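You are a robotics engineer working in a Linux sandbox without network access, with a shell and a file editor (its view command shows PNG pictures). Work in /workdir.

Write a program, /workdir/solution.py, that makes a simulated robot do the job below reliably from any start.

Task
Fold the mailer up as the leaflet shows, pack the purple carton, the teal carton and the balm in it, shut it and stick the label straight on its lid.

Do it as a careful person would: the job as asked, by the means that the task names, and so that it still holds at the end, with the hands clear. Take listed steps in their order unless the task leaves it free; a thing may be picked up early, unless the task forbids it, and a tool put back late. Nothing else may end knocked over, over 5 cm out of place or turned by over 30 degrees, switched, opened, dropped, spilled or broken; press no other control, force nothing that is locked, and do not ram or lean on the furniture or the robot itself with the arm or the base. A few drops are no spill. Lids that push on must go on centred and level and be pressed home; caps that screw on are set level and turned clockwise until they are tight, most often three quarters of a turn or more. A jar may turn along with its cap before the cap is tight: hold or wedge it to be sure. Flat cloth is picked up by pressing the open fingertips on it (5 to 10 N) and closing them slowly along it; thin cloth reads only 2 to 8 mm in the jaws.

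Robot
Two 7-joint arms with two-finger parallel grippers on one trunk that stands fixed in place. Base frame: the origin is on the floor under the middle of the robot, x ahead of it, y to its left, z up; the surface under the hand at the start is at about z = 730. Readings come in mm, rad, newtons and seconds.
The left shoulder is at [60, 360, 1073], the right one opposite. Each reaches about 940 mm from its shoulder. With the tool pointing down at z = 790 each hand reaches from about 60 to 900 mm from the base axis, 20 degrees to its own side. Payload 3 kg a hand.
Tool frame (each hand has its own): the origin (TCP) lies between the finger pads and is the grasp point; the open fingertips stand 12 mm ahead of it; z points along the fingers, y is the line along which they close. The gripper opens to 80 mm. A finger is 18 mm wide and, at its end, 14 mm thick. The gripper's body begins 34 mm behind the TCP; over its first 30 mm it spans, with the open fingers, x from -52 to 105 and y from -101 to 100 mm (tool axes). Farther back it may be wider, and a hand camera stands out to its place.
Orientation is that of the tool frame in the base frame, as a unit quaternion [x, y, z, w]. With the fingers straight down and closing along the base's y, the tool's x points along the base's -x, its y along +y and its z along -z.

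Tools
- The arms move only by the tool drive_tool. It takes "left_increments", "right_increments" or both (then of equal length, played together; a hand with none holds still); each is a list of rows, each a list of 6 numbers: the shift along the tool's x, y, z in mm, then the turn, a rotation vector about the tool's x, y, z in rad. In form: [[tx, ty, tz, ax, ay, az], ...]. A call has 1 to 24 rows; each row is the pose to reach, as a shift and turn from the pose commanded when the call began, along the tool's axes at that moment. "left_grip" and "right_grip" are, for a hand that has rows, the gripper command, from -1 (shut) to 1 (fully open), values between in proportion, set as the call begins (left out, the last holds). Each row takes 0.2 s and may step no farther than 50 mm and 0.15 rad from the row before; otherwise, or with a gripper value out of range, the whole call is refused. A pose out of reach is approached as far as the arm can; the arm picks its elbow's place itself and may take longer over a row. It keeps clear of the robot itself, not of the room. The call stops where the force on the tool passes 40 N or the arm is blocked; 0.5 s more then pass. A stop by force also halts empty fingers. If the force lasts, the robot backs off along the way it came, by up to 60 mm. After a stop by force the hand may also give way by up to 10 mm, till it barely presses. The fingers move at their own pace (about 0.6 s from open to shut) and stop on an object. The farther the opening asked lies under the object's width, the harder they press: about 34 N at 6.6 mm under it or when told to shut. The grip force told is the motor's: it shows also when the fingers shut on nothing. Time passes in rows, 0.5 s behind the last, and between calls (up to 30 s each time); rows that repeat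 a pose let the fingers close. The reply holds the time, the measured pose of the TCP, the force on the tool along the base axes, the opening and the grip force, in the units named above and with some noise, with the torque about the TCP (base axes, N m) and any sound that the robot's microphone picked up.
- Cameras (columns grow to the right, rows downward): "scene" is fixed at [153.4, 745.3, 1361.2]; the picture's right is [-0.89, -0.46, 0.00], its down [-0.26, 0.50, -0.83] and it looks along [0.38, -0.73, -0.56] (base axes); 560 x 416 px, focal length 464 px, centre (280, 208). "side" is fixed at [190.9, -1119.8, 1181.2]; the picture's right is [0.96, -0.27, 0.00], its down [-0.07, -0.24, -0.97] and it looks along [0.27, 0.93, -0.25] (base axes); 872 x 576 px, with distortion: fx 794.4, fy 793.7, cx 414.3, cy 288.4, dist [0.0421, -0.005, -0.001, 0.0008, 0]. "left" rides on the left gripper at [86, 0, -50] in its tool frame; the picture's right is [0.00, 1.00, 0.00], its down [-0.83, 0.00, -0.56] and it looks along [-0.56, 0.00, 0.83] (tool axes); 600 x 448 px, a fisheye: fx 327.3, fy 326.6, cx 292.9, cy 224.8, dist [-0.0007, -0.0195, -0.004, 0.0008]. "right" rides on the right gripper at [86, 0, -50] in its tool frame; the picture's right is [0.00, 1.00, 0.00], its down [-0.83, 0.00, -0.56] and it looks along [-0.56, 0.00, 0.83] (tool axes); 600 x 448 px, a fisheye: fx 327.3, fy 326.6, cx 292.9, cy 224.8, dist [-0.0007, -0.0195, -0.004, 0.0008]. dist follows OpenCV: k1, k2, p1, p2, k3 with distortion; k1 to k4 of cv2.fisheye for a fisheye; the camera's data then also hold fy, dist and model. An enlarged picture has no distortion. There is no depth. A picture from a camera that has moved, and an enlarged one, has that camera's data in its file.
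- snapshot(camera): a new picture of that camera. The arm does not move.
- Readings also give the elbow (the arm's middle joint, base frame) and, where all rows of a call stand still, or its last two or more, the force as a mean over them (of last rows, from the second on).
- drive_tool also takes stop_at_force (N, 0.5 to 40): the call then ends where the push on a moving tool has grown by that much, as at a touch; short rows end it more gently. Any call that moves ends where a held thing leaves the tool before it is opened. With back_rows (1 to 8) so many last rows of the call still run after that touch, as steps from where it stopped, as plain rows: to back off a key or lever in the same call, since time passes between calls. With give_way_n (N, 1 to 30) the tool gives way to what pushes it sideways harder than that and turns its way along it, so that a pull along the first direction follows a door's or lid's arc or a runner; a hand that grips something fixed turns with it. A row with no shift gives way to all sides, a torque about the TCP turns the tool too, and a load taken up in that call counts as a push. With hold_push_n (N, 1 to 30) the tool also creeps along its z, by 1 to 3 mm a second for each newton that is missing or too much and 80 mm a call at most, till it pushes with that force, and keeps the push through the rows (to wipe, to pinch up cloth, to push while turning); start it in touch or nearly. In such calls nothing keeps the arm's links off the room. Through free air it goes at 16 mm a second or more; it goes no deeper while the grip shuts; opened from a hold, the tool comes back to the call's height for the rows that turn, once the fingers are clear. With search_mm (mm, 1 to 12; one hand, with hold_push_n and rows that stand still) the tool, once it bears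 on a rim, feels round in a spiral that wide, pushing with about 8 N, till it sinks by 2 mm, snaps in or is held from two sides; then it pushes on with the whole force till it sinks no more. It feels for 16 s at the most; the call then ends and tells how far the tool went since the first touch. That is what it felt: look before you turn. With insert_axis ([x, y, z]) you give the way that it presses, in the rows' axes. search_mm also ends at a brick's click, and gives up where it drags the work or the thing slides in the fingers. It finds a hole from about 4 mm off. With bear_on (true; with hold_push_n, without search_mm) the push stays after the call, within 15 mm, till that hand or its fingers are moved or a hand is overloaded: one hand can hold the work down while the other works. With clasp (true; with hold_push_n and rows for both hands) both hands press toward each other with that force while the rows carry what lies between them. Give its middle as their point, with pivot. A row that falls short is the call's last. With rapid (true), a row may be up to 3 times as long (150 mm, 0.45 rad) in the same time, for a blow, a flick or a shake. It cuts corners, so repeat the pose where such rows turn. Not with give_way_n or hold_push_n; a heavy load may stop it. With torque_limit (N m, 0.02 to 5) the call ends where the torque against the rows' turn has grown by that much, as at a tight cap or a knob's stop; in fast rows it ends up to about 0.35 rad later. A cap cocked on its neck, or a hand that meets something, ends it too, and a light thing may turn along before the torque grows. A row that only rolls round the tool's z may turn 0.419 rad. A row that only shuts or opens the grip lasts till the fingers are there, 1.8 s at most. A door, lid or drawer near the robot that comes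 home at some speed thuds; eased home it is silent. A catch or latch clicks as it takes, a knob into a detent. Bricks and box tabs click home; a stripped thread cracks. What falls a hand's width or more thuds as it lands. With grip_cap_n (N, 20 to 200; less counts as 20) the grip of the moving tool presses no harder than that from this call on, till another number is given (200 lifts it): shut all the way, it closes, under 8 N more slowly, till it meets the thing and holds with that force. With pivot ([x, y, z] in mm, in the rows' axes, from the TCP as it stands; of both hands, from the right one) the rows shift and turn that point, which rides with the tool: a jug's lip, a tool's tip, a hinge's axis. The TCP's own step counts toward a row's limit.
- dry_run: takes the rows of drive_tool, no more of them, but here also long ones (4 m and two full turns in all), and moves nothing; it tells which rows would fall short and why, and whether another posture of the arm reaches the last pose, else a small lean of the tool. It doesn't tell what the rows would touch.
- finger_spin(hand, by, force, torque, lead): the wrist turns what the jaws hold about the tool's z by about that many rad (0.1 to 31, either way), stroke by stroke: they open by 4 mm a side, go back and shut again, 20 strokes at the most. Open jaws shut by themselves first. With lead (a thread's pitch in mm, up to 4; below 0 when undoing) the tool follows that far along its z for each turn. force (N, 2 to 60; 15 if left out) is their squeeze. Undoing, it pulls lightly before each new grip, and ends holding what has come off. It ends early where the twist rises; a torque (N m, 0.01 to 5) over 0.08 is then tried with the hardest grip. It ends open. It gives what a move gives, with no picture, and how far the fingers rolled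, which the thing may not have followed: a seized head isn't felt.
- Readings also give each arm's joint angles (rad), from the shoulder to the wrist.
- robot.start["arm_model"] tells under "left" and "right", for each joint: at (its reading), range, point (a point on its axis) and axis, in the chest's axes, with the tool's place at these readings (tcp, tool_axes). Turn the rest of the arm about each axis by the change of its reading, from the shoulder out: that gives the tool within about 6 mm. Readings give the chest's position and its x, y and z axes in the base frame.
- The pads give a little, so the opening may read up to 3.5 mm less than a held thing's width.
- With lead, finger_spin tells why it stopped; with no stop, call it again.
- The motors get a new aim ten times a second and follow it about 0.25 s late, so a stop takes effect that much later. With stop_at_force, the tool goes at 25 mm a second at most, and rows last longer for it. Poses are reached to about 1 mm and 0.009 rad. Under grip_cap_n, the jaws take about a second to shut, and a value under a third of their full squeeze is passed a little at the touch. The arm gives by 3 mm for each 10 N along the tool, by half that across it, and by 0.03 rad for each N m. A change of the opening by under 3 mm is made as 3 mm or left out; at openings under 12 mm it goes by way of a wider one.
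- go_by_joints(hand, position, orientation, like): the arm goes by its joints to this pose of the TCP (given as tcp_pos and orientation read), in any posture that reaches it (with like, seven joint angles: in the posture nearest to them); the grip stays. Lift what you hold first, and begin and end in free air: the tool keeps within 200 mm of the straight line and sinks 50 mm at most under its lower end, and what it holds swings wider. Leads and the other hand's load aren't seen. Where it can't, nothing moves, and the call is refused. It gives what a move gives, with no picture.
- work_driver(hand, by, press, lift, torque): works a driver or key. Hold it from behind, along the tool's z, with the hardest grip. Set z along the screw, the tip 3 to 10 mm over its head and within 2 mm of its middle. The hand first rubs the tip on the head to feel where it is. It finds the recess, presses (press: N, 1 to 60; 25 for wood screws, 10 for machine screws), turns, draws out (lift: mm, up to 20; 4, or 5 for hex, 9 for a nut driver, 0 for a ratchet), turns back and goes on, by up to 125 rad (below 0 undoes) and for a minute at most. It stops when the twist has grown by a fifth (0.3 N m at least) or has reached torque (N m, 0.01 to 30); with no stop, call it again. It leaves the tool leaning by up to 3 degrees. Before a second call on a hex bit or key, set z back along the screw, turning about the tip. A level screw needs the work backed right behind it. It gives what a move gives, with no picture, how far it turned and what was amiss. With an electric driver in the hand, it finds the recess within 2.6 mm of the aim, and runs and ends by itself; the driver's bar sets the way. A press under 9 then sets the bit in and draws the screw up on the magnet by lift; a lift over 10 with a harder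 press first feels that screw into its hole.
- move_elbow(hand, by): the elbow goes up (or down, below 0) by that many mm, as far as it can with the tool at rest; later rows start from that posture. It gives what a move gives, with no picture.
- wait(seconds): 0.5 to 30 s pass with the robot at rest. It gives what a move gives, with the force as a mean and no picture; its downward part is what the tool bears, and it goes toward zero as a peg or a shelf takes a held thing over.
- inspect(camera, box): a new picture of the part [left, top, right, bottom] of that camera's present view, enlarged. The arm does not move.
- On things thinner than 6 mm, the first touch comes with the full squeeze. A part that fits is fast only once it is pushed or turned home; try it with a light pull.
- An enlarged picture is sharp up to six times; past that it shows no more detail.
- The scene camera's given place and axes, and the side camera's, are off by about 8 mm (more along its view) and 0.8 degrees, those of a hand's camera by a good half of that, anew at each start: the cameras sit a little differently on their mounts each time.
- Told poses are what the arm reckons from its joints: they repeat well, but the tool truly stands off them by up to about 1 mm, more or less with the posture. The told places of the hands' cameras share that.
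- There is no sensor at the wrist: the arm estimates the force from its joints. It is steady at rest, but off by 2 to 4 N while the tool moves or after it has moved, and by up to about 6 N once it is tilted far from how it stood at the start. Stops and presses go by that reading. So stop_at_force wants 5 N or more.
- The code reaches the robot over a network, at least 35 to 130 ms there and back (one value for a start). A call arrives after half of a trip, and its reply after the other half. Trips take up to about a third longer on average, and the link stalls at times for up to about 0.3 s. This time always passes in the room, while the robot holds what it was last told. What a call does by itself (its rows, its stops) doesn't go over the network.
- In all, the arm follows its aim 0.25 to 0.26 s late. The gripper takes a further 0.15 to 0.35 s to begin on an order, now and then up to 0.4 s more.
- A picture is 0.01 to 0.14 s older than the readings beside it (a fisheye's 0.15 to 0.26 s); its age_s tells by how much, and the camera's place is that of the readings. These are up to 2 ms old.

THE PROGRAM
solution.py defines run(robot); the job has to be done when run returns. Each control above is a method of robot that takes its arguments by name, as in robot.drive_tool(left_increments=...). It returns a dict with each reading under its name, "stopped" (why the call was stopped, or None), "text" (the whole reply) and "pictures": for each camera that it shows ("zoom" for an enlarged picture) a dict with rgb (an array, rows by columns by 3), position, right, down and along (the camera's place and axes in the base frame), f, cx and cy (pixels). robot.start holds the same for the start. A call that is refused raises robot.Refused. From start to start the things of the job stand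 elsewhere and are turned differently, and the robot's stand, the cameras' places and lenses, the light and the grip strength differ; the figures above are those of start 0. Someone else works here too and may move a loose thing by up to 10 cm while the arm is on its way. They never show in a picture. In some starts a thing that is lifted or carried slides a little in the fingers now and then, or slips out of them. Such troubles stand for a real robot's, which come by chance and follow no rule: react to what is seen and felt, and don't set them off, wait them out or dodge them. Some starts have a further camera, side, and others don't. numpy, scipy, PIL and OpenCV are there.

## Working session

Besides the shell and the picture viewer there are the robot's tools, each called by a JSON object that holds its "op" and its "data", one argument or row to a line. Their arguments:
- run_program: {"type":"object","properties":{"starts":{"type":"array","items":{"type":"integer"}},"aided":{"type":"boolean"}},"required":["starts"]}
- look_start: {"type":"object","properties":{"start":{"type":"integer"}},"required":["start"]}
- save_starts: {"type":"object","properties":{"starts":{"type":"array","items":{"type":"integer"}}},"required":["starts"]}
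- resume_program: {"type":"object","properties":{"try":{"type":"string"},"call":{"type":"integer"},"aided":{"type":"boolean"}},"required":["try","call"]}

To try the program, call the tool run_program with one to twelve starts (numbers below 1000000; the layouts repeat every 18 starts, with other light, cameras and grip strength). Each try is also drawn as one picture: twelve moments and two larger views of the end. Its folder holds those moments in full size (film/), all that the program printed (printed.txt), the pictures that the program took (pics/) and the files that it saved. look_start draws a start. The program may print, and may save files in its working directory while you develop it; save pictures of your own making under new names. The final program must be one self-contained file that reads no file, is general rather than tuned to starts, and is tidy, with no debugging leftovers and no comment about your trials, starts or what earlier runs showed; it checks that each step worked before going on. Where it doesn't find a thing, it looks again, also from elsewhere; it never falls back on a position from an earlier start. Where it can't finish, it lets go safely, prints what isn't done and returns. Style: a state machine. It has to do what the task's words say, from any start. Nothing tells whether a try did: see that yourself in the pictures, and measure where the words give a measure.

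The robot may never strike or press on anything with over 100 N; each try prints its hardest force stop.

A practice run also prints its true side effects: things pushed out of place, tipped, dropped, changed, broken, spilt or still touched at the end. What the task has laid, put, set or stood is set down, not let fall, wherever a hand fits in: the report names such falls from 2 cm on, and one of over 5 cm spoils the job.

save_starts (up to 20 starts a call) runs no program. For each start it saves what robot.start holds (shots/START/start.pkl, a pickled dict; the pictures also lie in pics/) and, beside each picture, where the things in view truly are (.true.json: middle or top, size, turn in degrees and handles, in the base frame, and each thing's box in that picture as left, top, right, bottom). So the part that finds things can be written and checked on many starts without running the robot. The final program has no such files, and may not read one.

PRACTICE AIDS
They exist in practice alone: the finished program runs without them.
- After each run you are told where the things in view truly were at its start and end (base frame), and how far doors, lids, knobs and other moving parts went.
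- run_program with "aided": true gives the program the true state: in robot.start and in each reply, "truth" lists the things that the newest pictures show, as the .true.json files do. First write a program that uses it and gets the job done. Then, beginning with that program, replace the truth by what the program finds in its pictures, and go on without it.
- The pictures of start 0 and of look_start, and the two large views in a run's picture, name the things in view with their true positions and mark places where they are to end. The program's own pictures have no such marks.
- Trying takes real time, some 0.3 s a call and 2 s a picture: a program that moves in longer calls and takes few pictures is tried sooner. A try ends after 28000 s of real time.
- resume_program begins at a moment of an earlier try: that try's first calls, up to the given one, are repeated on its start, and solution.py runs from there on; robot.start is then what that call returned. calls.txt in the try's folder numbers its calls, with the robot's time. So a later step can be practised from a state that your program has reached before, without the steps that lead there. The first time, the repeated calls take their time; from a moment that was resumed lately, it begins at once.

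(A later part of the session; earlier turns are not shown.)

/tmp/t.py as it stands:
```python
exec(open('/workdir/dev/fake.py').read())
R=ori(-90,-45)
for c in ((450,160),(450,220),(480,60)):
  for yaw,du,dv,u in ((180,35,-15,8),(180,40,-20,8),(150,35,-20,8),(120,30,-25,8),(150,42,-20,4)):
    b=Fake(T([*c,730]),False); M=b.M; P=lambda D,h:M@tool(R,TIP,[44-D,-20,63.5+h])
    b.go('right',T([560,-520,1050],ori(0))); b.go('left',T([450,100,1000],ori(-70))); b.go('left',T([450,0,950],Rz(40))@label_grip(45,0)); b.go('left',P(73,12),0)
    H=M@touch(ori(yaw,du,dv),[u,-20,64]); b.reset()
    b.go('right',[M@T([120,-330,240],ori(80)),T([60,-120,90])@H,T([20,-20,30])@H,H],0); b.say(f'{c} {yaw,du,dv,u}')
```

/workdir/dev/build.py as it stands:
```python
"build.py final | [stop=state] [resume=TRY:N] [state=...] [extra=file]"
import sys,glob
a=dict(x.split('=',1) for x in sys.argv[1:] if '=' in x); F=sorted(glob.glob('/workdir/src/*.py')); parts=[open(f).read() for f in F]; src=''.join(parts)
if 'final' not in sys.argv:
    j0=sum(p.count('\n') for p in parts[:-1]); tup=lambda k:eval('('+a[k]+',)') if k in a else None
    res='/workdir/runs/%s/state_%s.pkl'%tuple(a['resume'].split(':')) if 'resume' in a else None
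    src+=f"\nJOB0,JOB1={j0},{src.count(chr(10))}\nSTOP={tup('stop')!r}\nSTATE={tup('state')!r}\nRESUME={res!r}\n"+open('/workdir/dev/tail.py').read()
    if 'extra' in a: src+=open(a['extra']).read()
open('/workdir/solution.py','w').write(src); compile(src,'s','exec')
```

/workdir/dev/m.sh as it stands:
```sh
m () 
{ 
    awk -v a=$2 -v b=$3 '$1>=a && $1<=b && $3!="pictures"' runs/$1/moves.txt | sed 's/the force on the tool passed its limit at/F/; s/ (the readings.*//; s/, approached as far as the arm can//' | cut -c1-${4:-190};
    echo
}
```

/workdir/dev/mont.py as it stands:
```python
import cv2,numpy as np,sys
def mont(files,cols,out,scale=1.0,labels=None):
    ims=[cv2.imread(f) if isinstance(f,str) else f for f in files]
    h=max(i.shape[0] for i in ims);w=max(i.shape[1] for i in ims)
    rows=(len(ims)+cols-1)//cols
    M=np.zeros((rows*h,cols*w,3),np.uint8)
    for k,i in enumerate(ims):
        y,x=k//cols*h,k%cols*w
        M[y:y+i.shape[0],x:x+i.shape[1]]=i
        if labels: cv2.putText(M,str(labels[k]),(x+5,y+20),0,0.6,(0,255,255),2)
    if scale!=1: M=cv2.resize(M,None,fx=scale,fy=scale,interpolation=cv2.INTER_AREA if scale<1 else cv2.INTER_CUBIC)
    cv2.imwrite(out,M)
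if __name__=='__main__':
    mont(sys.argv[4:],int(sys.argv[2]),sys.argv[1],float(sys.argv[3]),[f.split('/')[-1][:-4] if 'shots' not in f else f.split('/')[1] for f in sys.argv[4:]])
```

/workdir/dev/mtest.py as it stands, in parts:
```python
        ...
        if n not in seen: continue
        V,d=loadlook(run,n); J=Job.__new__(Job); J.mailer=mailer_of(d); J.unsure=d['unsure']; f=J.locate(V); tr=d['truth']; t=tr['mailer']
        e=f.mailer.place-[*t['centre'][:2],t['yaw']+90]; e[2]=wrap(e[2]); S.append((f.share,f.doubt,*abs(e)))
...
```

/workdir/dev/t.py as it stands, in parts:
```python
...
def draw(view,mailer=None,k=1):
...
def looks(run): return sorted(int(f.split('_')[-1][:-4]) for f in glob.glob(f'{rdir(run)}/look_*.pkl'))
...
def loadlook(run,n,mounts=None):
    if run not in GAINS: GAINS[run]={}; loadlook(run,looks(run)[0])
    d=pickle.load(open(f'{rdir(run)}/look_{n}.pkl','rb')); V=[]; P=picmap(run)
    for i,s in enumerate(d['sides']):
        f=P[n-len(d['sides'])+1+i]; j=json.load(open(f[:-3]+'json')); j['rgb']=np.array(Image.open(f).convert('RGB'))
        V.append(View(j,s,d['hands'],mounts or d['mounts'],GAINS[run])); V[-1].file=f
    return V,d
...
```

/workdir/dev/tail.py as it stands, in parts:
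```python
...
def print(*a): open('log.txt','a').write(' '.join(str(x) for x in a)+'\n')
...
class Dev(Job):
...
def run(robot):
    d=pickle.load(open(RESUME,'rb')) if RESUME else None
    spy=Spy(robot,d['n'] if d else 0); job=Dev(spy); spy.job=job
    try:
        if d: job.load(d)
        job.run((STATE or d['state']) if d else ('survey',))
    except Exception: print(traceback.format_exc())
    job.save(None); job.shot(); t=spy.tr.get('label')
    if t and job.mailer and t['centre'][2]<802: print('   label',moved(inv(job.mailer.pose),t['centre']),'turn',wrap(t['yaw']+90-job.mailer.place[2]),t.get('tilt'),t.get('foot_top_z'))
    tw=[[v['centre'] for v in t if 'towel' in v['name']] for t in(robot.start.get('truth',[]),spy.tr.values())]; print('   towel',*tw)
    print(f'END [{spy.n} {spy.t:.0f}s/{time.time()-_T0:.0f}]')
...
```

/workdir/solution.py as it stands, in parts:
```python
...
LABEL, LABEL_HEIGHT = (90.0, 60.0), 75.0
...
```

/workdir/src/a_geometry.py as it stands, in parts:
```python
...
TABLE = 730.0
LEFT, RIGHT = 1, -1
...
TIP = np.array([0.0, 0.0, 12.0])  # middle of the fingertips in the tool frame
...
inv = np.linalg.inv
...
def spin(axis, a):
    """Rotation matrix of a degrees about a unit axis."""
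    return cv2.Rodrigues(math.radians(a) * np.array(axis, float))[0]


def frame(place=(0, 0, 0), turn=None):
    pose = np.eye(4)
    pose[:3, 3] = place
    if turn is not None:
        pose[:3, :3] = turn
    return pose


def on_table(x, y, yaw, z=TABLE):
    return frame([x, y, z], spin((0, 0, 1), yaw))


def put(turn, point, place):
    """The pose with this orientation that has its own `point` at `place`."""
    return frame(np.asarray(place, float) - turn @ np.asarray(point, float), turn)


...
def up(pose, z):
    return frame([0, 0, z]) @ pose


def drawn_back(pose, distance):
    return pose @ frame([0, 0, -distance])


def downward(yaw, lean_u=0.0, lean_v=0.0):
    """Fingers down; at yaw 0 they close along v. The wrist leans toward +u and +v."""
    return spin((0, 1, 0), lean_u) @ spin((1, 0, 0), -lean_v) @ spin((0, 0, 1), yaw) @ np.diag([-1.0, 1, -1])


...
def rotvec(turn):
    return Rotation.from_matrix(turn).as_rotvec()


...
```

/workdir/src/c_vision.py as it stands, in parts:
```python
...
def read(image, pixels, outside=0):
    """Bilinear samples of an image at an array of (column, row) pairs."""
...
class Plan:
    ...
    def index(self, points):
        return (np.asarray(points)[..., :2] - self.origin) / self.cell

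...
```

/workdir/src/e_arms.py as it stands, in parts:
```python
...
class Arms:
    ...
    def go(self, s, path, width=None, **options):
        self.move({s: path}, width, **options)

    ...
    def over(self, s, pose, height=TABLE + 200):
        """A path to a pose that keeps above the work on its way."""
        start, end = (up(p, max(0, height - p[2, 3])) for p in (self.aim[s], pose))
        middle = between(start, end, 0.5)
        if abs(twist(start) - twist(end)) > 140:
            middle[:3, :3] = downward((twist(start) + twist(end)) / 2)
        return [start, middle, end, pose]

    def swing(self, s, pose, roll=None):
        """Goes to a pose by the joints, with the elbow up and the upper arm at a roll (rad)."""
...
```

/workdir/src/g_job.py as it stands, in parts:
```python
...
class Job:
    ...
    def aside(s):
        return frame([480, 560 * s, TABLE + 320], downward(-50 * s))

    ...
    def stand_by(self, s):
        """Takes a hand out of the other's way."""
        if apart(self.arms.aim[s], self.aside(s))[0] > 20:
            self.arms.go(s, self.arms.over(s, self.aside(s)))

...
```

```bash
cd /workdir && sed -i "s/; t=tr\['mailer'\]/; t=tr.get('mailer')\n        if not t: continue/" dev/mtest.py && (python dev/mtest.py 089_start8 089_start13 > /tmp/a.txt &  python dev/mtest.py  089_start5 > /tmp/b.txt; wait); cat /tmp/a.txt /tmp/b.txt; . dev/m.sh; m 089_start8 470 495 260; cat dev/post.py dev/sim.py dev/places.py; cat dev/arm.py dev/fake.py
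```

```text
089_start8 21 share 0.81 [0.5 1.8 1.5 0.5]  |56 lfe=4/-10 rfe=-0/-10 |78 lfe=3/-10 |91 lfe=3/-10 |103 lfe=3/-10 |116 lfe=3/-10
089_start13 5 share 0.82 [0.3 1.2 0.6 0.1]  |97 lt=0/17 |116 lt=0/17
089_start5 26 share 0.88 [0.5 2.2 2.5 0.6] 
473 789 stand_by 105  R[43 -673 308] F[0 -2 -1] w80.0
474 793 take_label 677  L[-46 -275 210] F[-1 -1 0] w39.8
477 797 take_label 684  L[-114 -328 161] F[0 1 0] w39.8 left hand out of reach: row 6 (row 6: the arm would meet the other arm; short by 18.0 mm and 0.122 rad)
480 798 release 41  L[-114 -328 161] F[0 0 1] w48.0
481 799 release 45  L[-116 -330 164] F[0 1 0] w48.0 left hand out of reach: row 1 (row 1: the arm would meet the other arm; short by 14.0 mm and 0.0 rad)
482 800 release 47  L[-116 -330 164] F[0 0 0] w48.0 left hand out of reach: row 1
483 804 release 48  L[20 447 307] F[-1 -1 0] w48.0 q[-0.5, -0.22, 0.05, 2.38, 0.01, 0.99, -1.33]
484 808 withdraw 97  L[36 200 260] F[-1 0 -1] w80.0 R[44 -201 260] F[-1 -2 -1] w80.0
488 813 stand_by 105  R[44 -673 308] F[-1 -3 -1] w80.0
489 818 take_label 677  L[-45 -279 210] F[-1 -1 0] w39.8
492 821 take_label 684  L[-114 -329 161] F[-1 -1 0] w39.8 left hand out of reach: row 6 (row 6: the arm would meet the other arm; short by 18.0 mm and 0.122 rad)
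495 822 release 41  L[-114 -329 161] F[-1 -1 0] w48.0

"post.py state[:arg] x [L values] [R values]: clearances against the start swivel"
import sys; ARG=sys.argv[1:]; sys.argv=['x']
exec(open('/workdir/dev/sim.py').read().replace("__name__=='__main__'","False"))
ST={}
for f in sorted(glob.glob('/workdir/runs/079_start3/state_*.pkl'),key=lambda f:-int(f.split('_')[-1][:-4])):
    d=pickle.load(open(f,'rb')); ST[d['state']]=d
def trial(state,x,y,l=0,r=0,yaw=0):
    j=FJob(3); A=j.arms; j.mailer=mailer_of(ST[state]).copy((x,y,yaw)); j.room.edge=x-100
    A.swing(1,j.lookout(1),l); A.swing(-1,j.lookout(-1),r); j.observe=lambda:None; j.step(state)
    S=A.stats; g=min((a[0],a[5]) for a in S); jm=min(a[1] for a in S); ez=min(a[2] for a in S); tw=max(a[3] for a in S)
    return f"g{min(g[0][0],99)}"+(f"({g[0][1][0]}{g[0][1][1]}@{g[1]})" if g[0][0]<25 else '')+(f" jm{jm[0]}{jm[1]}" if jm[0]<.1 else '')+(f" ez{ez[0]}{ez[1]}" if ez[0]<1200 else '')+(f" tw{tw[0]}{tw[1]}" if tw[0]>1.6 else '')
if ARG:
    Ls,Rs=eval(ARG[1]),eval(ARG[2])
    for a in ARG[0].split(','):
        n,*k=a.split(':'); state=(n,*map(int,k))
        for l in Ls:
            for r in Rs: print(a,l,r,' | '.join(trial(state,*p,l,r) for p in eval(ARG[3] if len(ARG)>3 else '((475,60),(472,130),(475,200),(480,260))')))
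"offline run of the state machine: kinematics and clearances only"
exec(open('/workdir/dev/t.py').read())
from arm import Arm,gap
import collections
_c=open('/workdir/dev/clear.py').read(); exec(_c[_c.index('def _boxes'):_c.index('def card_gaps')])
PL=pickle.load(open('/workdir/data/places.pkl','rb'))
class FR:
    class Refused(Exception): pass
class FArms(Arms):
    def __init__(s):
        s.A={1:Arm('left'),-1:Arm('right')}; s.aim={k:a.fk(a.q) for k,a in s.A.items()}; s.w={1:80,-1:80}; s.aimed_width={1:80,-1:80}; s.carrying=set(); s.n=0; s.log=[]; s.t=0; s.trace=[]; s.stats=[]
        s.last={'text':'click','stopped':None}
    def pose(s,k): return s.aim[k]
    def width(s,k): return s.held if s.w[k]==0 else s.w[k]
    held=3
    def force(s,k): return np.zeros(3)
    def wait(s,t): s.t+=t
    usual_roll=ROLLS[0]
    def roll(s,k): return s.A[k].q[2]
    def swing(s,k,P,roll=ROLLS[0]):
        A=s.A[k]; A.q=A.q0.copy(); X=A.fk(A.q)
        for t in np.linspace(0,1,8)[1:]: A.ik(between(X,P,t),9,j3=roll*t)
        s.aim[k]=P
    def drive(s,rows,widths,options):
        import inspect
        line=[f for f in inspect.stack(0) if f.filename.endswith('g_job.py') and f.function not in('hover','<lambda>')][0]
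        s.w.update({k:v for k,v in widths.items() if v is not None and k in rows[0]}); s.t+=0.2*len(rows)+0.6; s.n+=1
        g=hg=(999,); jm=(9,); err=(0,); done=dict(s.aim); ez=(9999,); tw=(0,)
        for i,row in enumerate(rows):
            s.aim.update(row)
            if i<len(rows)-1 and all(apart(done[k],row[k])[0]<25 and apart(done[k],row[k])[1]<.2 for k in row): continue
            done=dict(s.aim)
            for k in row:
                err=max(err,(round(s.A[k].ik(row[k],7)),HAND[k][0])); m,j=s.A[k].margin(); jm=min(jm,(round(float(m),2),HAND[k][0]+str(j)))
                A=s.A[k]; ez=min(ez,(round(moved(A.frames(A.q)[3],A.p[3])[2]),HAND[k][0])); tw=max(tw,(round(float(abs(A.q[[0,2]]).max()),1),HAND[k][0]))
                s.trace.append((s.state,line.lineno,k,row[k],s.w[k],s.job.mailer.copy() if s.job.mailer else None))
            d,kk=gap(s.A[1],s.A[-1]); g=min(g,(round(d),kk))
            if d<90: d,kk=hands_gap(s.aim[1],s.w[1],s.aim[-1],s.w[-1]); hg=min(hg,(round(d),kk))
        bad=[x for x,c in((('arm',g),g[0]<24),(('hand',hg),hg[0]<1),(('jm',jm),jm[0]<.03),(('err',err),err[0]>2),(('elbow',ez),ez[0]<1170),(('tw',tw),tw[0]>1.9)) if c]
        s.stats.append((g,jm,ez,tw,err,line.lineno))
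        if bad: s.log.append((s.state,line.lineno,bad))
class FJob(Job):
    def __init__(s,n,p2=None):
        place,room,s.tr=PL[n]; s.arms=FArms(); s.arms.job=s; s.mailer=Mailer(*place); s.unsure=[]; s.views=[]; s.goods=make_goods()
        R=s.room=Room(0,0); R.__dict__.update(room); R.update=lambda *a:None; s.places=[]
        for g in s.goods:
            def find(*a,g=g,**k): t=s.tr[g.name]; g.place=np.array([*t['centre'][:2],t['yaw']]); g.top=736+g.size[2]; return True
            g.find=find
        global find_label; find_label=lambda *a:R.label
    def pictures(s,*a): return []
    def observe(s): s.withdraw(); s.unsure=[]; s.arms.t+=1
    def confirm(s): s.arms.t+=1
    def packed(s,g): return True
    def stuck_label(s): return s.mailer.place+(0,-19,0)
    def step(s,state):
        s.arms.state=state; s.arms.held=26 if state[0] in('pick','lay_in') else 3
        r=Job.step(s,state)
        if state[0] in('slide_to_edge','make_room'): s.places.append(tuple(int(x) for x in s.mailer.place[:2]))
        return r
    def recover(s,n): raise SystemExit('trouble')
def play(n,p2=None,show=True):
    j=FJob(n,p2); j.run(('free_blank',))
    if show:
        print(f'== {n} {j.places} t={j.arms.t:.0f} calls={j.arms.n}')
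        seen={}
        for st,l,b in j.arms.log: seen.setdefault((st,l),b)
        for (st,l),b in seen.items(): print('  ',*st,l,*[f'{k}{v}'.replace(' ','').replace("'",'') for k,v in b])
    return j
if __name__=='__main__':
    for n in sys.argv[1:]: play(int(n))
exec(open('/workdir/dev/t.py').read())
F=pickle.load(open('data/fits.pkl','rb')); out={}
for s in range(18):
    V,tr=survey(s); V[0].mounts.update(F[s][1]); m=Mailer(*F[s][0])
    lab=find_label([V[1],V[3],V[7]],Plan(250,950,-500,200,4)); edge=find_table_edge(V)
    room=Room(edge,lab); room.update(V,m)
    out[s]=(m.place,room.__dict__,{n:tr[n] for n in('purple carton','teal carton','balm')})
pickle.dump(out,open('data/places.pkl','wb'))
"offline arm model: FK, incremental IK, sphere clearances"
import pickle,numpy as np
from scipy.spatial.transform import Rotation as Rot
_d=pickle.load(open('/workdir/shots/0/start.pkl','rb')); AM=_d['arm_model']; CH=np.array([0,0,1073.])
class Arm:
    def __init__(s,h):
        m=AM[h]; s.q0=np.array(m['at']); s.p=np.array(m['point'])+CH; s.a=np.array(m['axis']); s.a/=np.linalg.norm(s.a,axis=1)[:,None]
        s.rng=np.array(m['range']); s.T0=np.eye(4); s.T0[:3,3]=np.array(m['tcp'])+CH; s.T0[:3,:3]=Rot.from_matrix(np.array(m['tool_axes']).T).as_matrix()
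        sg=1 if h=="left" else -1; W=s.p[4]; a5,a6,a7=sg*s.a[4],s.a[5],sg*s.a[6]; J=s.p[6]+a7*107; E=s.p[3]; a4=s.a[3]
        S=[(5,W-a6*k,55) for k in(40,72)]+[(5,W-a6*92+a5*k,35) for k in(60,120)]+[(5,W+a5*k,60) for k in(180,240,300)]
        S+=[(6,W,52),(6,(W+J)/2,48)]+[(6,J+a7*k,44) for k in(36,0,-40)]+[(7,J+a7*k,44) for k in(-70,-90)]
        S+=[(4,E+a4*k,62) for k in(-50,50)]
        s.nh=len(S); S+=[(7,(s.T0@np.array([0,y,-66,1]))[:3],36) for y in(-68,-25,25,68)]
        s.S=S; s.q=s.q0.copy(); s.rest=np.array([0,-0.15,0,2.3,0,1.0,0])
    def frames(s,q):
        F=[np.eye(4)]
        for i in range(7):
            R=Rot.from_rotvec(s.a[i]*(q[i]-s.q0[i])).as_matrix(); G=np.eye(4); G[:3,:3]=R; G[:3,3]=s.p[i]-R@s.p[i]; F.append(F[-1]@G)
        return F
    def fk(s,q): return s.frames(q)[7]@s.T0
    def spheres(s,q=None):
        F=s.frames(s.q if q is None else q)
        return np.array([F[l][:3,:3]@p+F[l][:3,3] for l,p,r in s.S]),np.array([r for l,p,r in s.S],float)
    def ik(s,P,it=12,k=0.0):
        q=s.q.copy()
        for n in range(it):
            F=s.frames(q); X=F[7]@s.T0
            e=np.r_[(P[:3,3]-X[:3,3])/1000,Rot.from_matrix(P[:3,:3]@X[:3,:3].T).as_rotvec()]
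            Jm=np.zeros((6,7))
            for i in range(7):
                a=F[i][:3,:3]@s.a[i]; p=F[i][:3,:3]@s.p[i]+F[i][:3,3]; Jm[:3,i]=np.cross(a,X[:3,3]-p)/1000; Jm[3:,i]=a
            Ji=Jm.T@np.linalg.inv(Jm@Jm.T+1e-5*np.eye(6))
            w=np.array([1,1,1,1,1,1,.0])
            dq=Ji@e+(k if n<it-3 else 0)*(np.eye(7)-Ji@Jm)@(w*(s.rest-q))
            q=np.clip(q+dq*min(1,0.3/max(abs(dq).max(),1e-9)),s.rng[:,0],s.rng[:,1])
        s.q=q; X=s.fk(q)
        return np.linalg.norm(X[:3,3]-P[:3,3])+200*Rot.from_matrix(P[:3,:3]@X[:3,:3].T).magnitude()
    def margin(s):
        m=np.minimum(s.q-s.rng[:,0],s.rng[:,1]-s.q); return m.min(),int(m.argmin())+1
def gap(A,B,qa=None,qb=None):
    pa,ra=A.spheres(qa); pb,rb=B.spheres(qb)
    D=np.linalg.norm(pa[:,None]-pb,axis=2)-ra[:,None]-rb; D[A.nh:,B.nh:]=999; i,j=map(int,np.unravel_index(D.argmin(),D.shape))
    return D.min(),(A.S[i][0]+(i>=A.nh),B.S[j][0]+(j>=B.nh))
if __name__=='__main__':
    import json; np.set_printoptions(precision=2,suppress=True,linewidth=200)
    L,R=Arm('left'),Arm('right')
    for o in json.load(open('/workdir/runs/032_start0/joints.json')):
        e=np.linalg.norm(L.fk(o['L'])[:3,3]-np.array(o['PL'])[:3,3])
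        for _ in range(4): L.ik(np.array(o['PL'])); R.ik(np.array(o['PR']))
        print(o['tag'],'%.1f'%e,gap(L,R,o['L'],o['R']),'ik',gap(L,R),L.q-o['L'],R.q-o['R'])
import cv2
def _frames(s,q):
    F=[np.eye(4)]
    for i in range(7):
        R=cv2.Rodrigues(s.a[i]*(q[i]-s.q0[i]))[0]; G=np.eye(4); G[:3,:3]=R; G[:3,3]=s.p[i]-R@s.p[i]; F.append(F[-1]@G)
    return np.array(F)
def _ik(s,P,it=12,k=0,j3=None):
    q=s.q.copy()
    for n in range(it):
        F=s.frames(q); X=F[7]@s.T0
        e=np.r_[(P[:3,3]-X[:3,3])/1000,cv2.Rodrigues(P[:3,:3]@X[:3,:3].T)[0].ravel()]
        if j3 is None and abs(e).max()<2e-4: break
        a=np.einsum('nij,nj->ni',F[:7,:3,:3],s.a); p=np.einsum('nij,nj->ni',F[:7,:3,:3],s.p)+F[:7,:3,3]
        Jm=np.vstack([np.cross(a,X[:3,3]-p).T/1000,a.T]); Ji=Jm.T@np.linalg.inv(Jm@Jm.T+1e-5*np.eye(6)); dq=Ji@e
        if j3 is not None and n<it-3: N=np.eye(7)-Ji@Jm; dq+=N[:,2]*(j3-q[2])/max(N[2,2],.1)*.7
        q=np.clip(q+dq*min(1,0.3/max(abs(dq).max(),1e-9)),s.rng[:,0],s.rng[:,1])
    s.q=q
    return np.linalg.norm(e[:3])*1000+200*np.linalg.norm(e[3:])
Arm.frames=_frames; Arm.ik=_ik
exec(open('/workdir/dev/off.py').read())
class _R:
    def wait(s,**k): return {}
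class Fake(Bot):
    def __init__(s,M,quiet=False):
        s.M=M; s.r=_R(); s.last={'t':0}; s.w={'left':80,'right':80}; s.A={'left':AL,'right':AR}; s.quiet=quiet
        for A in (AL,AR): A.q=A.q0.copy()
        s.cmd={h:s.A[h].fk(s.A[h].q) for h in HANDS}; s.reset()
    def reset(s): s.g=(999,);s.hg=(999,);s.jm=(9,);s.err=0
    def note(s,r): return r
    def trueM(s): return s.M
    def zoom(s,*a): pass
    def pose(s,h): return s.cmd[h]
    def move(s,left=None,right=None,step=40,turn=0.14,lw=None,rw=None,**kw):
        paths={h:([p] if isinstance(p,np.ndarray) else list(p)) for h,p in zip(HANDS,(left,right)) if p is not None}
        n=max(len(p) for p in paths.values())
        for p in paths.values(): p+= [p[-1]]*(n-len(p))
        if lw is not None: s.w['left']=lw
        if rw is not None: s.w['right']=rw
        for k in range(n):
            m=1; prev=dict(s.cmd)
            for h in paths:
                d,a=apart(prev[h],paths[h][k]); m=max(m,math.ceil(d/45),math.ceil(a/.25))
            for j in range(1,m+1):
                for h in paths:
                    s.cmd[h]=between(prev[h],paths[h][k],j/m); s.err=max(s.err,s.A[h].ik(s.cmd[h],7)); mm,jj=s.A[h].margin(); s.jm=min(s.jm,(round(float(mm),2),h[0]+str(jj)))
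                d,kk=gap(AL,AR); s.g=min(s.g,(round(d),kk))
                if j==m or j%2==0:
                    d,kk=hands_gap(s.cmd['left'],s.w['left'],s.cmd['right'],s.w['right']); s.hg=min(s.hg,(round(d),kk))
        return s.last
    def say(s,tag,hands=None):
        bad=s.g[0]<28 or s.hg[0]<8 or s.jm[0]<0.12 or s.err>2
        if bad or not s.quiet: print('  ','!!' if bad else '  ',tag,'arm',s.g,'hand',s.hg,'jm',s.jm,'err%.0f'%s.err)
        s.reset()
exec(open('/workdir/dev/steps.py').read())
def mark(b,n): pass
LAY=((225,65),(285,220),(350,15),(360,150))
```

```bash
cd /workdir && sed -i "s/job.run((STATE or d\['state'\]) if d else ('survey',))/job.run(STATE or (d['state'] if d else ('survey',)))/" dev/tail.py && cat > /tmp/x.py <<'E'

def exp(s):
    A=s.arms; L={0:(410,-187,14),2:(453,-208,32),3:(420,-307,6),5:(307,-256,16),6:(328,-184,-8),8:(370,-193,27),11:(354,-224,19),17:(383,-168,28),1:(369,-285,-30),14:(331,-57,-10)}
    s.stand_by(RIGHT); first=True
    for roll in (0.25,-0.6,1.2,2.0):
        A.go(LEFT,A.over(LEFT,put(downward(-90),TIP,[450,100,TABLE+210])))
        A.swing(LEFT,A.aim[LEFT]); A.swing(RIGHT,s.aside(RIGHT),roll); print('roll',roll,A.last['right_joint angles'])
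        for n,seen in L.items():
            if roll!=0.25 and n not in(5,8,11,3): continue
            try: A.go(LEFT,A.over(LEFT,put(downward(seen[2]-90),TIP,[seen[0]+30,seen[1]+30,TABLE+210])),40)
            except Trouble as t: print(n,t); continue
            o=[]
            for phi in (0,10,20,30,40):
                grasp=on_table(*seen,TABLE+LABEL_HEIGHT)@put(downward(-90,-45)@spin((0,1,0),-phi),TIP,[-31,0,0])
                ch=[inv(A.aim[LEFT])@p for p in [up(drawn_back(grasp,40),50),drawn_back(grasp,40),grasp,up(grasp,70)]]
                r=s.robot.r.dry_run(left_increments=[[*map(float,c[:3,3]),*map(float,rotvec(c[:3,:3]))] for c in ch])
                if first: print(list(r),r['text'],drawn_back(grasp,250)[:3,3])
                o.append(f"{phi}:"+r['text'][:130].replace('\n',' '))
                if 'short' not in r['text'] and not first: break
            first=False; print(n,*o)
Dev.exp=exp
E
python dev/build.py state="'exp'" extra=/tmp/x.py
```

```text
(no output)
```

View /workdir/start0/pics/000_side.png

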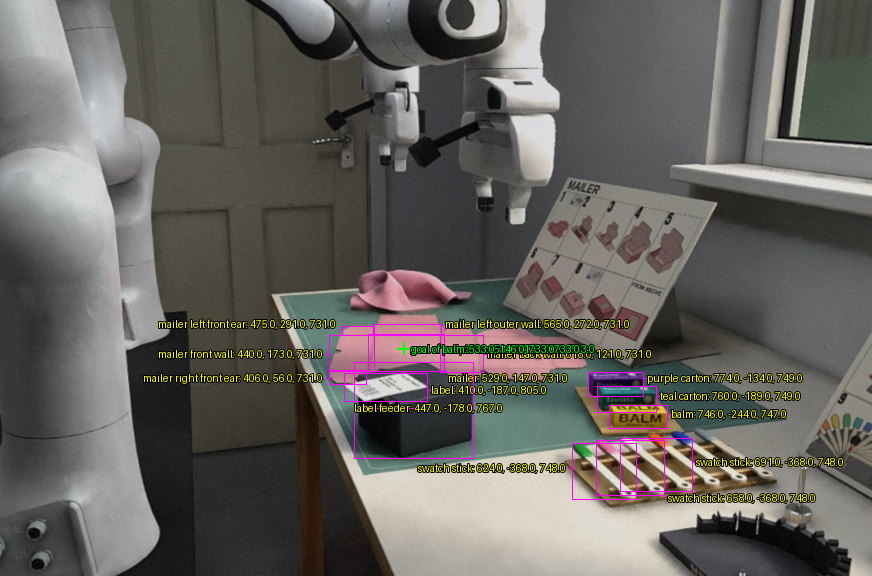

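{"op": "run_program", "data": {
  "starts": [0],
  "aided": true
}}

```text
start 0: the program ran to its end; ended at 74 s after 101 calls; force stops 0; side effects: none; picture: runs/093_start0/film.png
truly, at the start (base frame, mm): mailer middle [529.0, 147.0, 731.0], turned -106.0 degrees; purple carton middle [774.0, -134.0, 749.0], turned -12.0 degrees; mailer inside top [533.0, 146.0, 733.0], turned -106.0 degrees; teal carton middle [760.0, -189.0, 749.0], turned -15.0 degrees; balm middle [746.0, -244.0, 747.0], turned -18.0 degrees; label middle [410.0, -187.0, 805.0], turned -76.0 degrees; label feeder middle [447.0, -178.0, 767.0], turned -76.0 degrees; swatch stick middle [624.0, -368.0, 748.0], turned 89.0 degrees; swatch stick middle [658.0, -368.0, 748.0], turned 90.0 degrees; mailer front wall middle [440.0, 173.0, 731.0], turned to 0.0 degrees (shut 90.0, open 0.0); swatch stick middle [691.0, -368.0, 748.0], turned 91.0 degrees; mailer back wall middle [618.0, 121.0, 731.0], turned to -0.0 degrees (shut 90.0, open 0.0); mailer left outer wall middle [565.0, 272.0, 731.0], turned to 0.0 degrees (shut 90.0, open 0.0); mailer right outer wall middle [492.0, 23.0, 731.0], turned to 0.0 degrees (shut 90.0, open 0.0); mailer left front ear middle [475.0, 291.0, 731.0], turned to -0.0 degrees (shut 90.0, open 0.0); mailer right front ear middle [406.0, 56.0, 731.0], turned to -0.0 degrees (shut 90.0, open 0.0)
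truly, at the end (base frame, mm): mailer middle [529.0, 147.0, 731.0], turned -106.0 degrees; purple carton middle [774.0, -134.0, 749.0], turned -12.0 degrees; mailer inside top [533.0, 146.0, 733.0], turned -106.0 degrees; teal carton middle [760.0, -189.0, 749.0], turned -15.0 degrees; balm middle [746.0, -244.0, 747.0], turned -18.0 degrees; label middle [410.0, -187.0, 805.0], turned -76.0 degrees; label feeder middle [447.0, -178.0, 767.0], turned -76.0 degrees; mailer right inner wall middle [473.0, -44.0, 731.0], turned to 0.0 degrees (shut 90.0, open 0.0); mailer right wall top middle [483.0, -11.0, 731.0], turned to 0.0 degrees (shut 90.0, open 0.0); mailer right outer wall middle [492.0, 23.0, 731.0], turned to 0.0 degrees (shut 90.0, open 0.0); mailer right front ear middle [406.0, 56.0, 731.0], turned to -0.0 degrees (shut 90.0, open 0.0); swatch stick middle [624.0, -368.0, 748.0], turned 89.0 degrees; mailer right back ear middle [583.0, 4.0, 731.0], turned to 0.0 degrees (shut 90.0, open 0.0); fan stand middle [675.0, -585.0, 762.0], turned -90.0 degrees; swatch stick middle [658.0, -368.0, 748.0], turned 90.0 degrees; swatch stick middle [691.0, -368.0, 748.0], turned 91.0 degrees
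truly, parts that move: mailer front wall turns from 90 (shut) to 0 (open) degrees: 0 at the start, 0 to 0 on the way, 0 at the end; mailer back wall turns from 90 (shut) to 0 (open) degrees: -0 at the start, -0 to -0 on the way, -0 at the end; mailer left outer wall turns from 90 (shut) to 0 (open) degrees: 0 at the start, 0 to 0 on the way, 0 at the end; mailer right outer wall turns from 90 (shut) to 0 (open) degrees: 0 at the start, 0 to 0 on the way, 0 at the end; mailer left front ear turns from 90 (shut) to 0 (open) degrees: -0 at the start, -0 to -0 on the way, -0 at the end; mailer right front ear turns from 90 (shut) to 0 (open) degrees: -0 at the start, -0 to -0 on the way, -0 at the end; mailer left wall top turns from 90 (shut) to 0 (open) degrees: 0 at the start, 0 to 0 on the way, 0 at the end; mailer left back ear turns from 90 (shut) to 0 (open) degrees: 0 at the start, 0 to 0 on the way, 0 at the end
```

```bash
cd /workdir && cat runs/090*/log.txt | sed 's/the arm would meet//g; s/left hand//g' | cut -c1-700
```

```text
cat: 'runs/090*/log.txt': No such file or directory
```

```bash
cd /workdir && cat runs/093*/log.txt | sed 's/the arm would meet//g; s/left hand//g' | cut -c1-600
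```

```text
[0 0s/0] exp
roll 0.25 [-0.501, -0.222, 0.056, 2.375, 0.01, 0.988, -1.325]
['stopped', 'text', ' would fall short', 'truth', 'pictures']  would fall short: row 1, 2 (row 1:  the other arm; short by 14.0 mm and 0.087 rad; another posture of the arm reaches the last pose) [200.2 -239.3 990.3]
['stopped', 'text', 'every row is in reach', 'truth', 'pictures'] every row is in reach [191.9 -194.5 987.4]
['stopped', 'text', 'every row is in reach', 'truth', 'pictures'] every row is in reach [189.3 -149.7 979.1]
['stopped', 'text', 'every row is in reach', 'truth', 'pictures'] every row is in reach [192.6 -106.2 965.4]
['stopped', 'text', 'every row is in reach', 'truth', 'pictures'] every row is in reach [201.5 -65.4 946.9]
0 0: would fall short: row 1, 2 (row 1:  the other arm; short by 14.0 mm and 0.087 rad; another posture of  10:every row is in reach 20:every row is in reach 30:every row is in reach 40:every row is in reach
2 0:every row is in reach
3 0: would fall short: row 1, 2, 3, 4 (row 1:  the other arm; short by 18.0 mm and 0.122 rad; another postu 10: would fall short: row 1, 2 (row 1:  the other arm; short by 19.0 mm and 0.122 rad; another posture of  20: would fall short: row 1 (row 1:  the other arm; short by 5.0 mm and 0.035 rad; another posture of the  30:every row is in reach
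5 0: would fall short: row 1, 2, 3, 4 (row 1:  the other arm; short by 72.0 mm and 0.454 rad; no clear post 10: would fall short: row 1, 2, 3, 4 (row 1:  the other arm; short by 61.0 mm and 0.401 rad; no clear post 20: would fall short: row 1, 2, 3, 4 (row 1:  the other arm; short by 57.0 mm and 0.401 rad; no clear post 30: would fall short: row 1, 2, 3, 4 (row 1:  the other arm; short by 47.0 mm and 0.367 rad; another postu 40:every row is in reach
6 0:every row is in reach
8 0: would fall short: row 1, 2, 3, 4 (row 1:  the other arm; short by 33.0 mm and 0.209 rad; no clear post 10: would fall short: row 1, 2, 3, 4 (row 1:  the other arm; short by 34.0 mm and 0.227 rad; no clear post 20: would fall short: row 1, 2, 3, 4 (row 1:  the other arm; short by 25.0 mm and 0.175 rad; no clear post 30:every row is in reach
11 0: would fall short: row 1, 2, 3, 4 (row 1:  the other arm; short by 41.0 mm and 0.279 rad; no clear post 10: would fall short: row 1, 2, 3, 4 (row 1:  the other arm; short by 41.0 mm and 0.279 rad; no clear post 20: would fall short: row 1, 2, 3, 4 (row 1:  the other arm; short by 32.0 mm and 0.227 rad; no clear post 30:every row is in reach
17 0: would fall short: row 1, 2, 3, 4 (row 1:  the other arm; short by 25.0 mm and 0.157 rad; no clear post 10: would fall short: row 1, 2, 3, 4 (row 1:  the other arm; short by 22.0 mm and 0.14 rad; no clear postu 20:every row is in reach
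1 0:every row is in reach
14 0:every row is in reach
roll -0.6 [-0.056, -0.239, -0.374, 2.374, -0.106, 0.991, -1.234]
3 0:every row is in reach
5 0: would fall short: row 1, 2, 3, 4 (row 1:  the other arm; short by 59.0 mm and 0.384 rad; no clear post 10: would fall short: row 1, 2, 3, 4 (row 1:  the other arm; short by 49.0 mm and 0.314 rad; no clear post 20: would fall short: row 1, 2, 3, 4 (row 1:  the other arm; short by 46.0 mm and 0.314 rad; no clear post 30: would fall short: row 1, 2, 3, 4 (row 1:  the other arm; short by 35.0 mm and 0.279 rad; another postu 40:every row is in reach
8 0: would fall short: row 1, 2 (row 1:  the other arm; short by 17.0 mm and 0.105 rad; another posture of  10: would fall short: row 1, 2, 3, 4 (row 1:  the other arm; short by 21.0 mm and 0.14 rad; no clear postu 20: would fall short: row 1, 2 (row 1:  the other arm; short by 13.0 mm and 0.087 rad; another posture of  30:every row is in reach
11 0: would fall short: row 1, 2, 3, 4 (row 1:  the other arm; short by 30.0 mm and 0.192 rad; no clear post 10: would fall short: row 1, 2, 3, 4 (row 1:  the other arm; short by 30.0 mm and 0.209 rad; no clear post 20: would fall short: row 1, 2, 3, 4 (row 1:  the other arm; short by 21.0 mm and 0.14 rad; no clear postu 30:every row is in reach
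roll 1.2 [-1.656, -0.538, 1.115, 2.347, 0.543, 1.114, -1.733]
3 0: would fall short: row 1, 2, 3, 4 (row 1:  the other arm; short by 33.0 mm and 0.227 rad; no clear post 10: would fall short: row 1, 2, 3, 4 (row 1:  the other arm; short by 23.0 mm and 0.157 rad; no clear post 20:every row is in reach
5 0: would fall short: row 1, 2, 3, 4 (row 1:  the other arm; short by 64.0 mm and 0.401 rad; no clear post 10: would fall short: row 1, 2, 3, 4 (row 1:  the other arm; short by 57.0 mm and 0.367 rad; no clear post 20: would fall short: row 2 (row 2:  the robot's body; short by 17.0 mm and 0.0 rad; another posture of th 30:every row is in reach
8 0: would fall short: row 1, 2, 3, 4 (row 1:  the other arm; short by 33.0 mm and 0.209 rad; no clear post 10: would fall short: row 1, 2, 3, 4 (row 1:  the other arm; short by 18.0 mm and 0.122 rad; no clear post 20:every row is in reach
11 0: would fall short: row 1, 2, 3, 4 (row 1:  the other arm; short by 41.0 mm and 0.279 rad; no clear post 10: would fall short: row 1, 2, 3, 4 (row 1:  the other arm; short by 25.0 mm and 0.175 rad; no clear post 20:every row is in reach
roll 2.0 [-2.339, 0.576, 2.002, 2.342, -0.581, 1.134, -0.869]
3 0:every row is in reach
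5 0: would fall short: row 1, 2, 3, 4 (row 1:  the other arm; short by 36.0 mm and 0.244 rad; no clear post 10: would fall short: row 1, 2, 3, 4 (row 1:  the other arm; short by 27.0 mm and 0.175 rad; no clear post 20: would fall short: row 1, 2, 3, 4 (row 1:  the other arm; short by 13.0 mm and 0.087 rad; no clear post 30:every row is in reach
8 0:every row is in reach
11 0: would fall short: row 1, 2 (row 1:  the other arm; short by 14.0 mm and 0.087 rad; another posture of  10:every row is in reach
   towel [] []
END [37 74s/72]
```

```bash
cd /workdir && cat > /tmp/x.py <<'E'

def exp(s):
    A=s.arms; L={5:(307,-256,16),11:(354,-224,19)}
    s.stand_by(RIGHT)
    for x,y,roll in ((480,-560,1.6),(480,-560,2.0),(400,-800,0.25),(400,-800,0.9),(400,-800,1.5),(300,-900,0.25),(300,-900,0.9)):
        A.go(LEFT,A.over(LEFT,put(downward(-90),TIP,[450,100,TABLE+210])))
        A.swing(LEFT,A.aim[LEFT]); A.swing(RIGHT,frame([x,y,TABLE+320],downward(50)),roll); print(x,y,'roll',roll,A.last['right_joint angles'],A.last['right_elbow'])
        for n,seen in L.items():
          for lroll in ((0.25,-0.5,0.9) if n==5 else (0.25,)):
            try: A.swing(LEFT,put(downward(seen[2]-90),TIP,[seen[0]+30,seen[1]+30,TABLE+210]),lroll)
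            except Trouble as t: print(n,t); continue
            o=[]
            for lean in(45,40):
              for phi in (0,10,15,20,25,30,35,40):
                grasp=on_table(*seen,TABLE+LABEL_HEIGHT)@put(downward(-90,-lean)@spin((0,1,0),-phi),TIP,[-31,0,0])
                ch=[inv(A.aim[LEFT])@p for p in [up(grasp,70),grasp]]
                r=s.robot.r.dry_run(left_increments=[[*map(float,c[:3,3]),*map(float,rotvec(c[:3,:3]))] for c in ch])
                if 'short' not in r['text']: break
              o.append(f"lean{lean}:phi{phi}")
            print('   ',n,lroll,*o)
Dev.exp=exp
E
python dev/build.py state="'exp'" extra=/tmp/x.py
```

```text
(no output)
```

{"op": "run_program", "data": {
  "starts": [0],
  "aided": true
}}

```text
start 0: the program ran to its end; ended at 111 s after 265 calls; force stops 0; side effects: none; picture: runs/094_start0/film.png
truly, at the start (base frame, mm): mailer middle [529.0, 147.0, 731.0], turned -106.0 degrees; purple carton middle [774.0, -134.0, 749.0], turned -12.0 degrees; mailer inside top [533.0, 146.0, 733.0], turned -106.0 degrees; teal carton middle [760.0, -189.0, 749.0], turned -15.0 degrees; balm middle [746.0, -244.0, 747.0], turned -18.0 degrees; label middle [410.0, -187.0, 805.0], turned -76.0 degrees; label feeder middle [447.0, -178.0, 767.0], turned -76.0 degrees; swatch stick middle [624.0, -368.0, 748.0], turned 89.0 degrees; swatch stick middle [658.0, -368.0, 748.0], turned 90.0 degrees; mailer front wall middle [440.0, 173.0, 731.0], turned to 0.0 degrees (shut 90.0, open 0.0); swatch stick middle [691.0, -368.0, 748.0], turned 91.0 degrees; mailer back wall middle [618.0, 121.0, 731.0], turned to -0.0 degrees (shut 90.0, open 0.0); mailer left outer wall middle [565.0, 272.0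, 731.0], turned to 0.0 degrees (shut 90.0, open 0.0); mailer right outer wall middle [492.0, 23.0, 731.0], turned to 0.0 degrees (shut 90.0, open 0.0); mailer left front ear middle [475.0, 291.0, 731.0], turned to -0.0 degrees (shut 90.0, open 0.0); mailer right front ear middle [406.0, 56.0, 731.0], turned to -0.0 degrees (shut 90.0, open 0.0)
truly, at the end (base frame, mm): mailer middle [529.0, 147.0, 731.0], turned -106.0 degrees; purple carton middle [774.0, -134.0, 749.0], turned -12.0 degrees; mailer inside top [533.0, 146.0, 733.0], turned -106.0 degrees; teal carton middle [760.0, -189.0, 749.0], turned -15.0 degrees; balm middle [746.0, -244.0, 747.0], turned -18.0 degrees; label middle [410.0, -187.0, 805.0], turned -76.0 degrees; label feeder middle [447.0, -178.0, 767.0], turned -76.0 degrees; mailer right inner wall middle [473.0, -44.0, 731.0], turned to 0.0 degrees (shut 90.0, open 0.0); mailer right wall top middle [483.0, -11.0, 731.0], turned to 0.0 degrees (shut 90.0, open 0.0); mailer right outer wall middle [492.0, 23.0, 731.0], turned to 0.0 degrees (shut 90.0, open 0.0); mailer right front ear middle [406.0, 56.0, 731.0], turned to -0.0 degrees (shut 90.0, open 0.0); swatch stick middle [624.0, -368.0, 748.0], turned 89.0 degrees; mailer right back ear middle [583.0, 4.0, 731.0], turned to 0.0 degrees (shut 90.0, open 0.0); swatch stick middle [658.0, -368.0, 748.0], turned 90.0 degrees; swatch stick middle [691.0, -368.0, 748.0], turned 91.0 degrees; mailer right lid wing middle [676.0, -11.0, 731.0], turned to 0.0 degrees (shut 90.0, open 0.0)
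truly, parts that move: mailer front wall turns from 90 (shut) to 0 (open) degrees: 0 at the start, 0 to 0 on the way, 0 at the end; mailer back wall turns from 90 (shut) to 0 (open) degrees: -0 at the start, -0 to -0 on the way, -0 at the end; mailer left outer wall turns from 90 (shut) to 0 (open) degrees: 0 at the start, 0 to 0 on the way, 0 at the end; mailer right outer wall turns from 90 (shut) to 0 (open) degrees: 0 at the start, 0 to 0 on the way, 0 at the end; mailer left front ear turns from 90 (shut) to 0 (open) degrees: -0 at the start, -0 to -0 on the way, -0 at the end; mailer right front ear turns from 90 (shut) to 0 (open) degrees: -0 at the start, -0 to -0 on the way, -0 at the end; mailer left wall top turns from 90 (shut) to 0 (open) degrees: 0 at the start, 0 to 0 on the way, 0 at the end; mailer left back ear turns from 90 (shut) to 0 (open) degrees: 0 at the start, 0 to 0 on the way, 0 at the end
```

```bash
cd /workdir && cat $(ls -d runs/* | tail -1)/log.txt | cut -c1-300
```

```text
[0 0s/0] exp
480 -560 roll 1.6 [-2.325, 0.59, 1.99, 2.34, -0.595, 1.141, -0.864] [14.1, -518.9, 1354.1]
    5 0.25 lean45:phi20 lean40:phi20
    5 -0.5 lean45:phi20 lean40:phi20
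    5 0.9 lean45:phi20 lean40:phi20
    11 0.25 lean45:phi0 lean40:phi0
480 -560 roll 2.0 [-2.335, 0.578, 1.998, 2.342, -0.583, 1.136, -0.871] [15.1, -516.1, 1356.1]
    5 0.25 lean45:phi20 lean40:phi20
    5 -0.5 lean45:phi20 lean40:phi20
    5 0.9 lean45:phi20 lean40:phi20
    11 0.25 lean45:phi0 lean40:phi0
400 -800 roll 0.25 [-1.21, 0.047, 0.302, 2.068, -0.017, 1.028, -1.772] [116.1, -438.9, 1385.1]
    5 0.25 lean45:phi30 lean40:phi25
    5 -0.5 lean45:phi30 lean40:phi25
    5 0.9 lean45:phi30 lean40:phi25
    11 0.25 lean45:phi20 lean40:phi20
400 -800 roll 0.9 [-1.7, 0.065, 0.799, 2.068, -0.056, 1.028, -1.745] [108.9, -445.1, 1385.0]
    5 0.25 lean45:phi20 lean40:phi20
    5 -0.5 lean45:phi20 lean40:phi20
    5 0.9 lean45:phi20 lean40:phi20
    11 0.25 lean45:phi10 lean40:phi10
400 -800 roll 1.5 [-2.19, 0.175, 1.323, 2.065, -0.199, 1.044, -1.642] [81.8, -467.0, 1381.0]
    5 0.25 lean45:phi20 lean40:phi20
    5 -0.5 lean45:phi20 lean40:phi20
    5 0.9 lean45:phi20 lean40:phi20
    11 0.25 lean45:phi10 lean40:phi0
300 -900 roll 0.25 [-1.204, 0.148, 0.052, 1.934, -0.003, 1.061, -2.026] [109.9, -477.8, 1373.0]
    5 0.25 lean45:phi25 lean40:phi25
    5 -0.5 lean45:phi25 lean40:phi25
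    5 0.9 lean45:phi25 lean40:phi25
    11 0.25 lean45:phi20 lean40:phi15
300 -900 roll 0.9 [-1.934, 0.215, 0.829, 1.93, -0.178, 1.073, -1.906] [73.7, -495.0, 1370.0]
    5 0.25 lean45:phi20 lean40:phi20
    5 -0.5 lean45:phi20 lean40:phi20
    5 0.9 lean45:phi20 lean40:phi20
    11 0.25 lean45:phi10 lean40:phi10
   towel [] []
END [52 110s/131]
```

```bash
cd /workdir && cat > /tmp/z.py <<'E'
exec(open('/workdir/dev/t.py').read())
ims=[]
for run,n0 in(('089_start7',450),('089_start12',448),('089_start4',597)):
    L=looks(run); n=L[L.index(n0)+1]
    for k in(n0,n):
        V,d=loadlook(run,k); ims+=[draw(v) for v in V]; print(d['hands'][1][1],d['truth'].get('label'))
mont(ims,3,'/workdir/v/a.png',.8)
E
python /tmp/z.py
```

```text
39.9 {'name': 'label', 'centre': [449.0, -166.0, 805.0], 'size': [60.0, 90.0, 0.0], 'yaw': -117.0, 'tilt': 0, 'foot_top_z': [804.0, 806.0]}
0.3 {'name': 'label', 'centre': [473.0, 114.0, 888.0], 'size': [60.0, 90.0, 0.0], 'yaw': -90.0, 'tilt': 51, 'foot_top_z': [854.0, 922.0]}
39.8 {'name': 'label', 'centre': [419.0, -147.0, 805.0], 'size': [60.0, 90.0, 0.0], 'yaw': -108.0, 'tilt': 0, 'foot_top_z': [804.0, 806.0]}
0.2 {'name': 'label', 'centre': [469.0, 125.0, 888.0], 'size': [60.0, 90.0, 0.0], 'yaw': -89.0, 'tilt': 51, 'foot_top_z': [853.0, 922.0]}
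39.6 {'name': 'label', 'centre': [392.0, -151.0, 805.0], 'size': [60.0, 90.0, 0.0], 'yaw': -110.0, 'tilt': 0, 'foot_top_z': [804.0, 806.0]}
0.4 {'name': 'label', 'centre': [475.0, 121.0, 887.0], 'size': [60.0, 90.0, 0.0], 'yaw': -89.0, 'tilt': 51, 'foot_top_z': [853.0, 921.0]}
```

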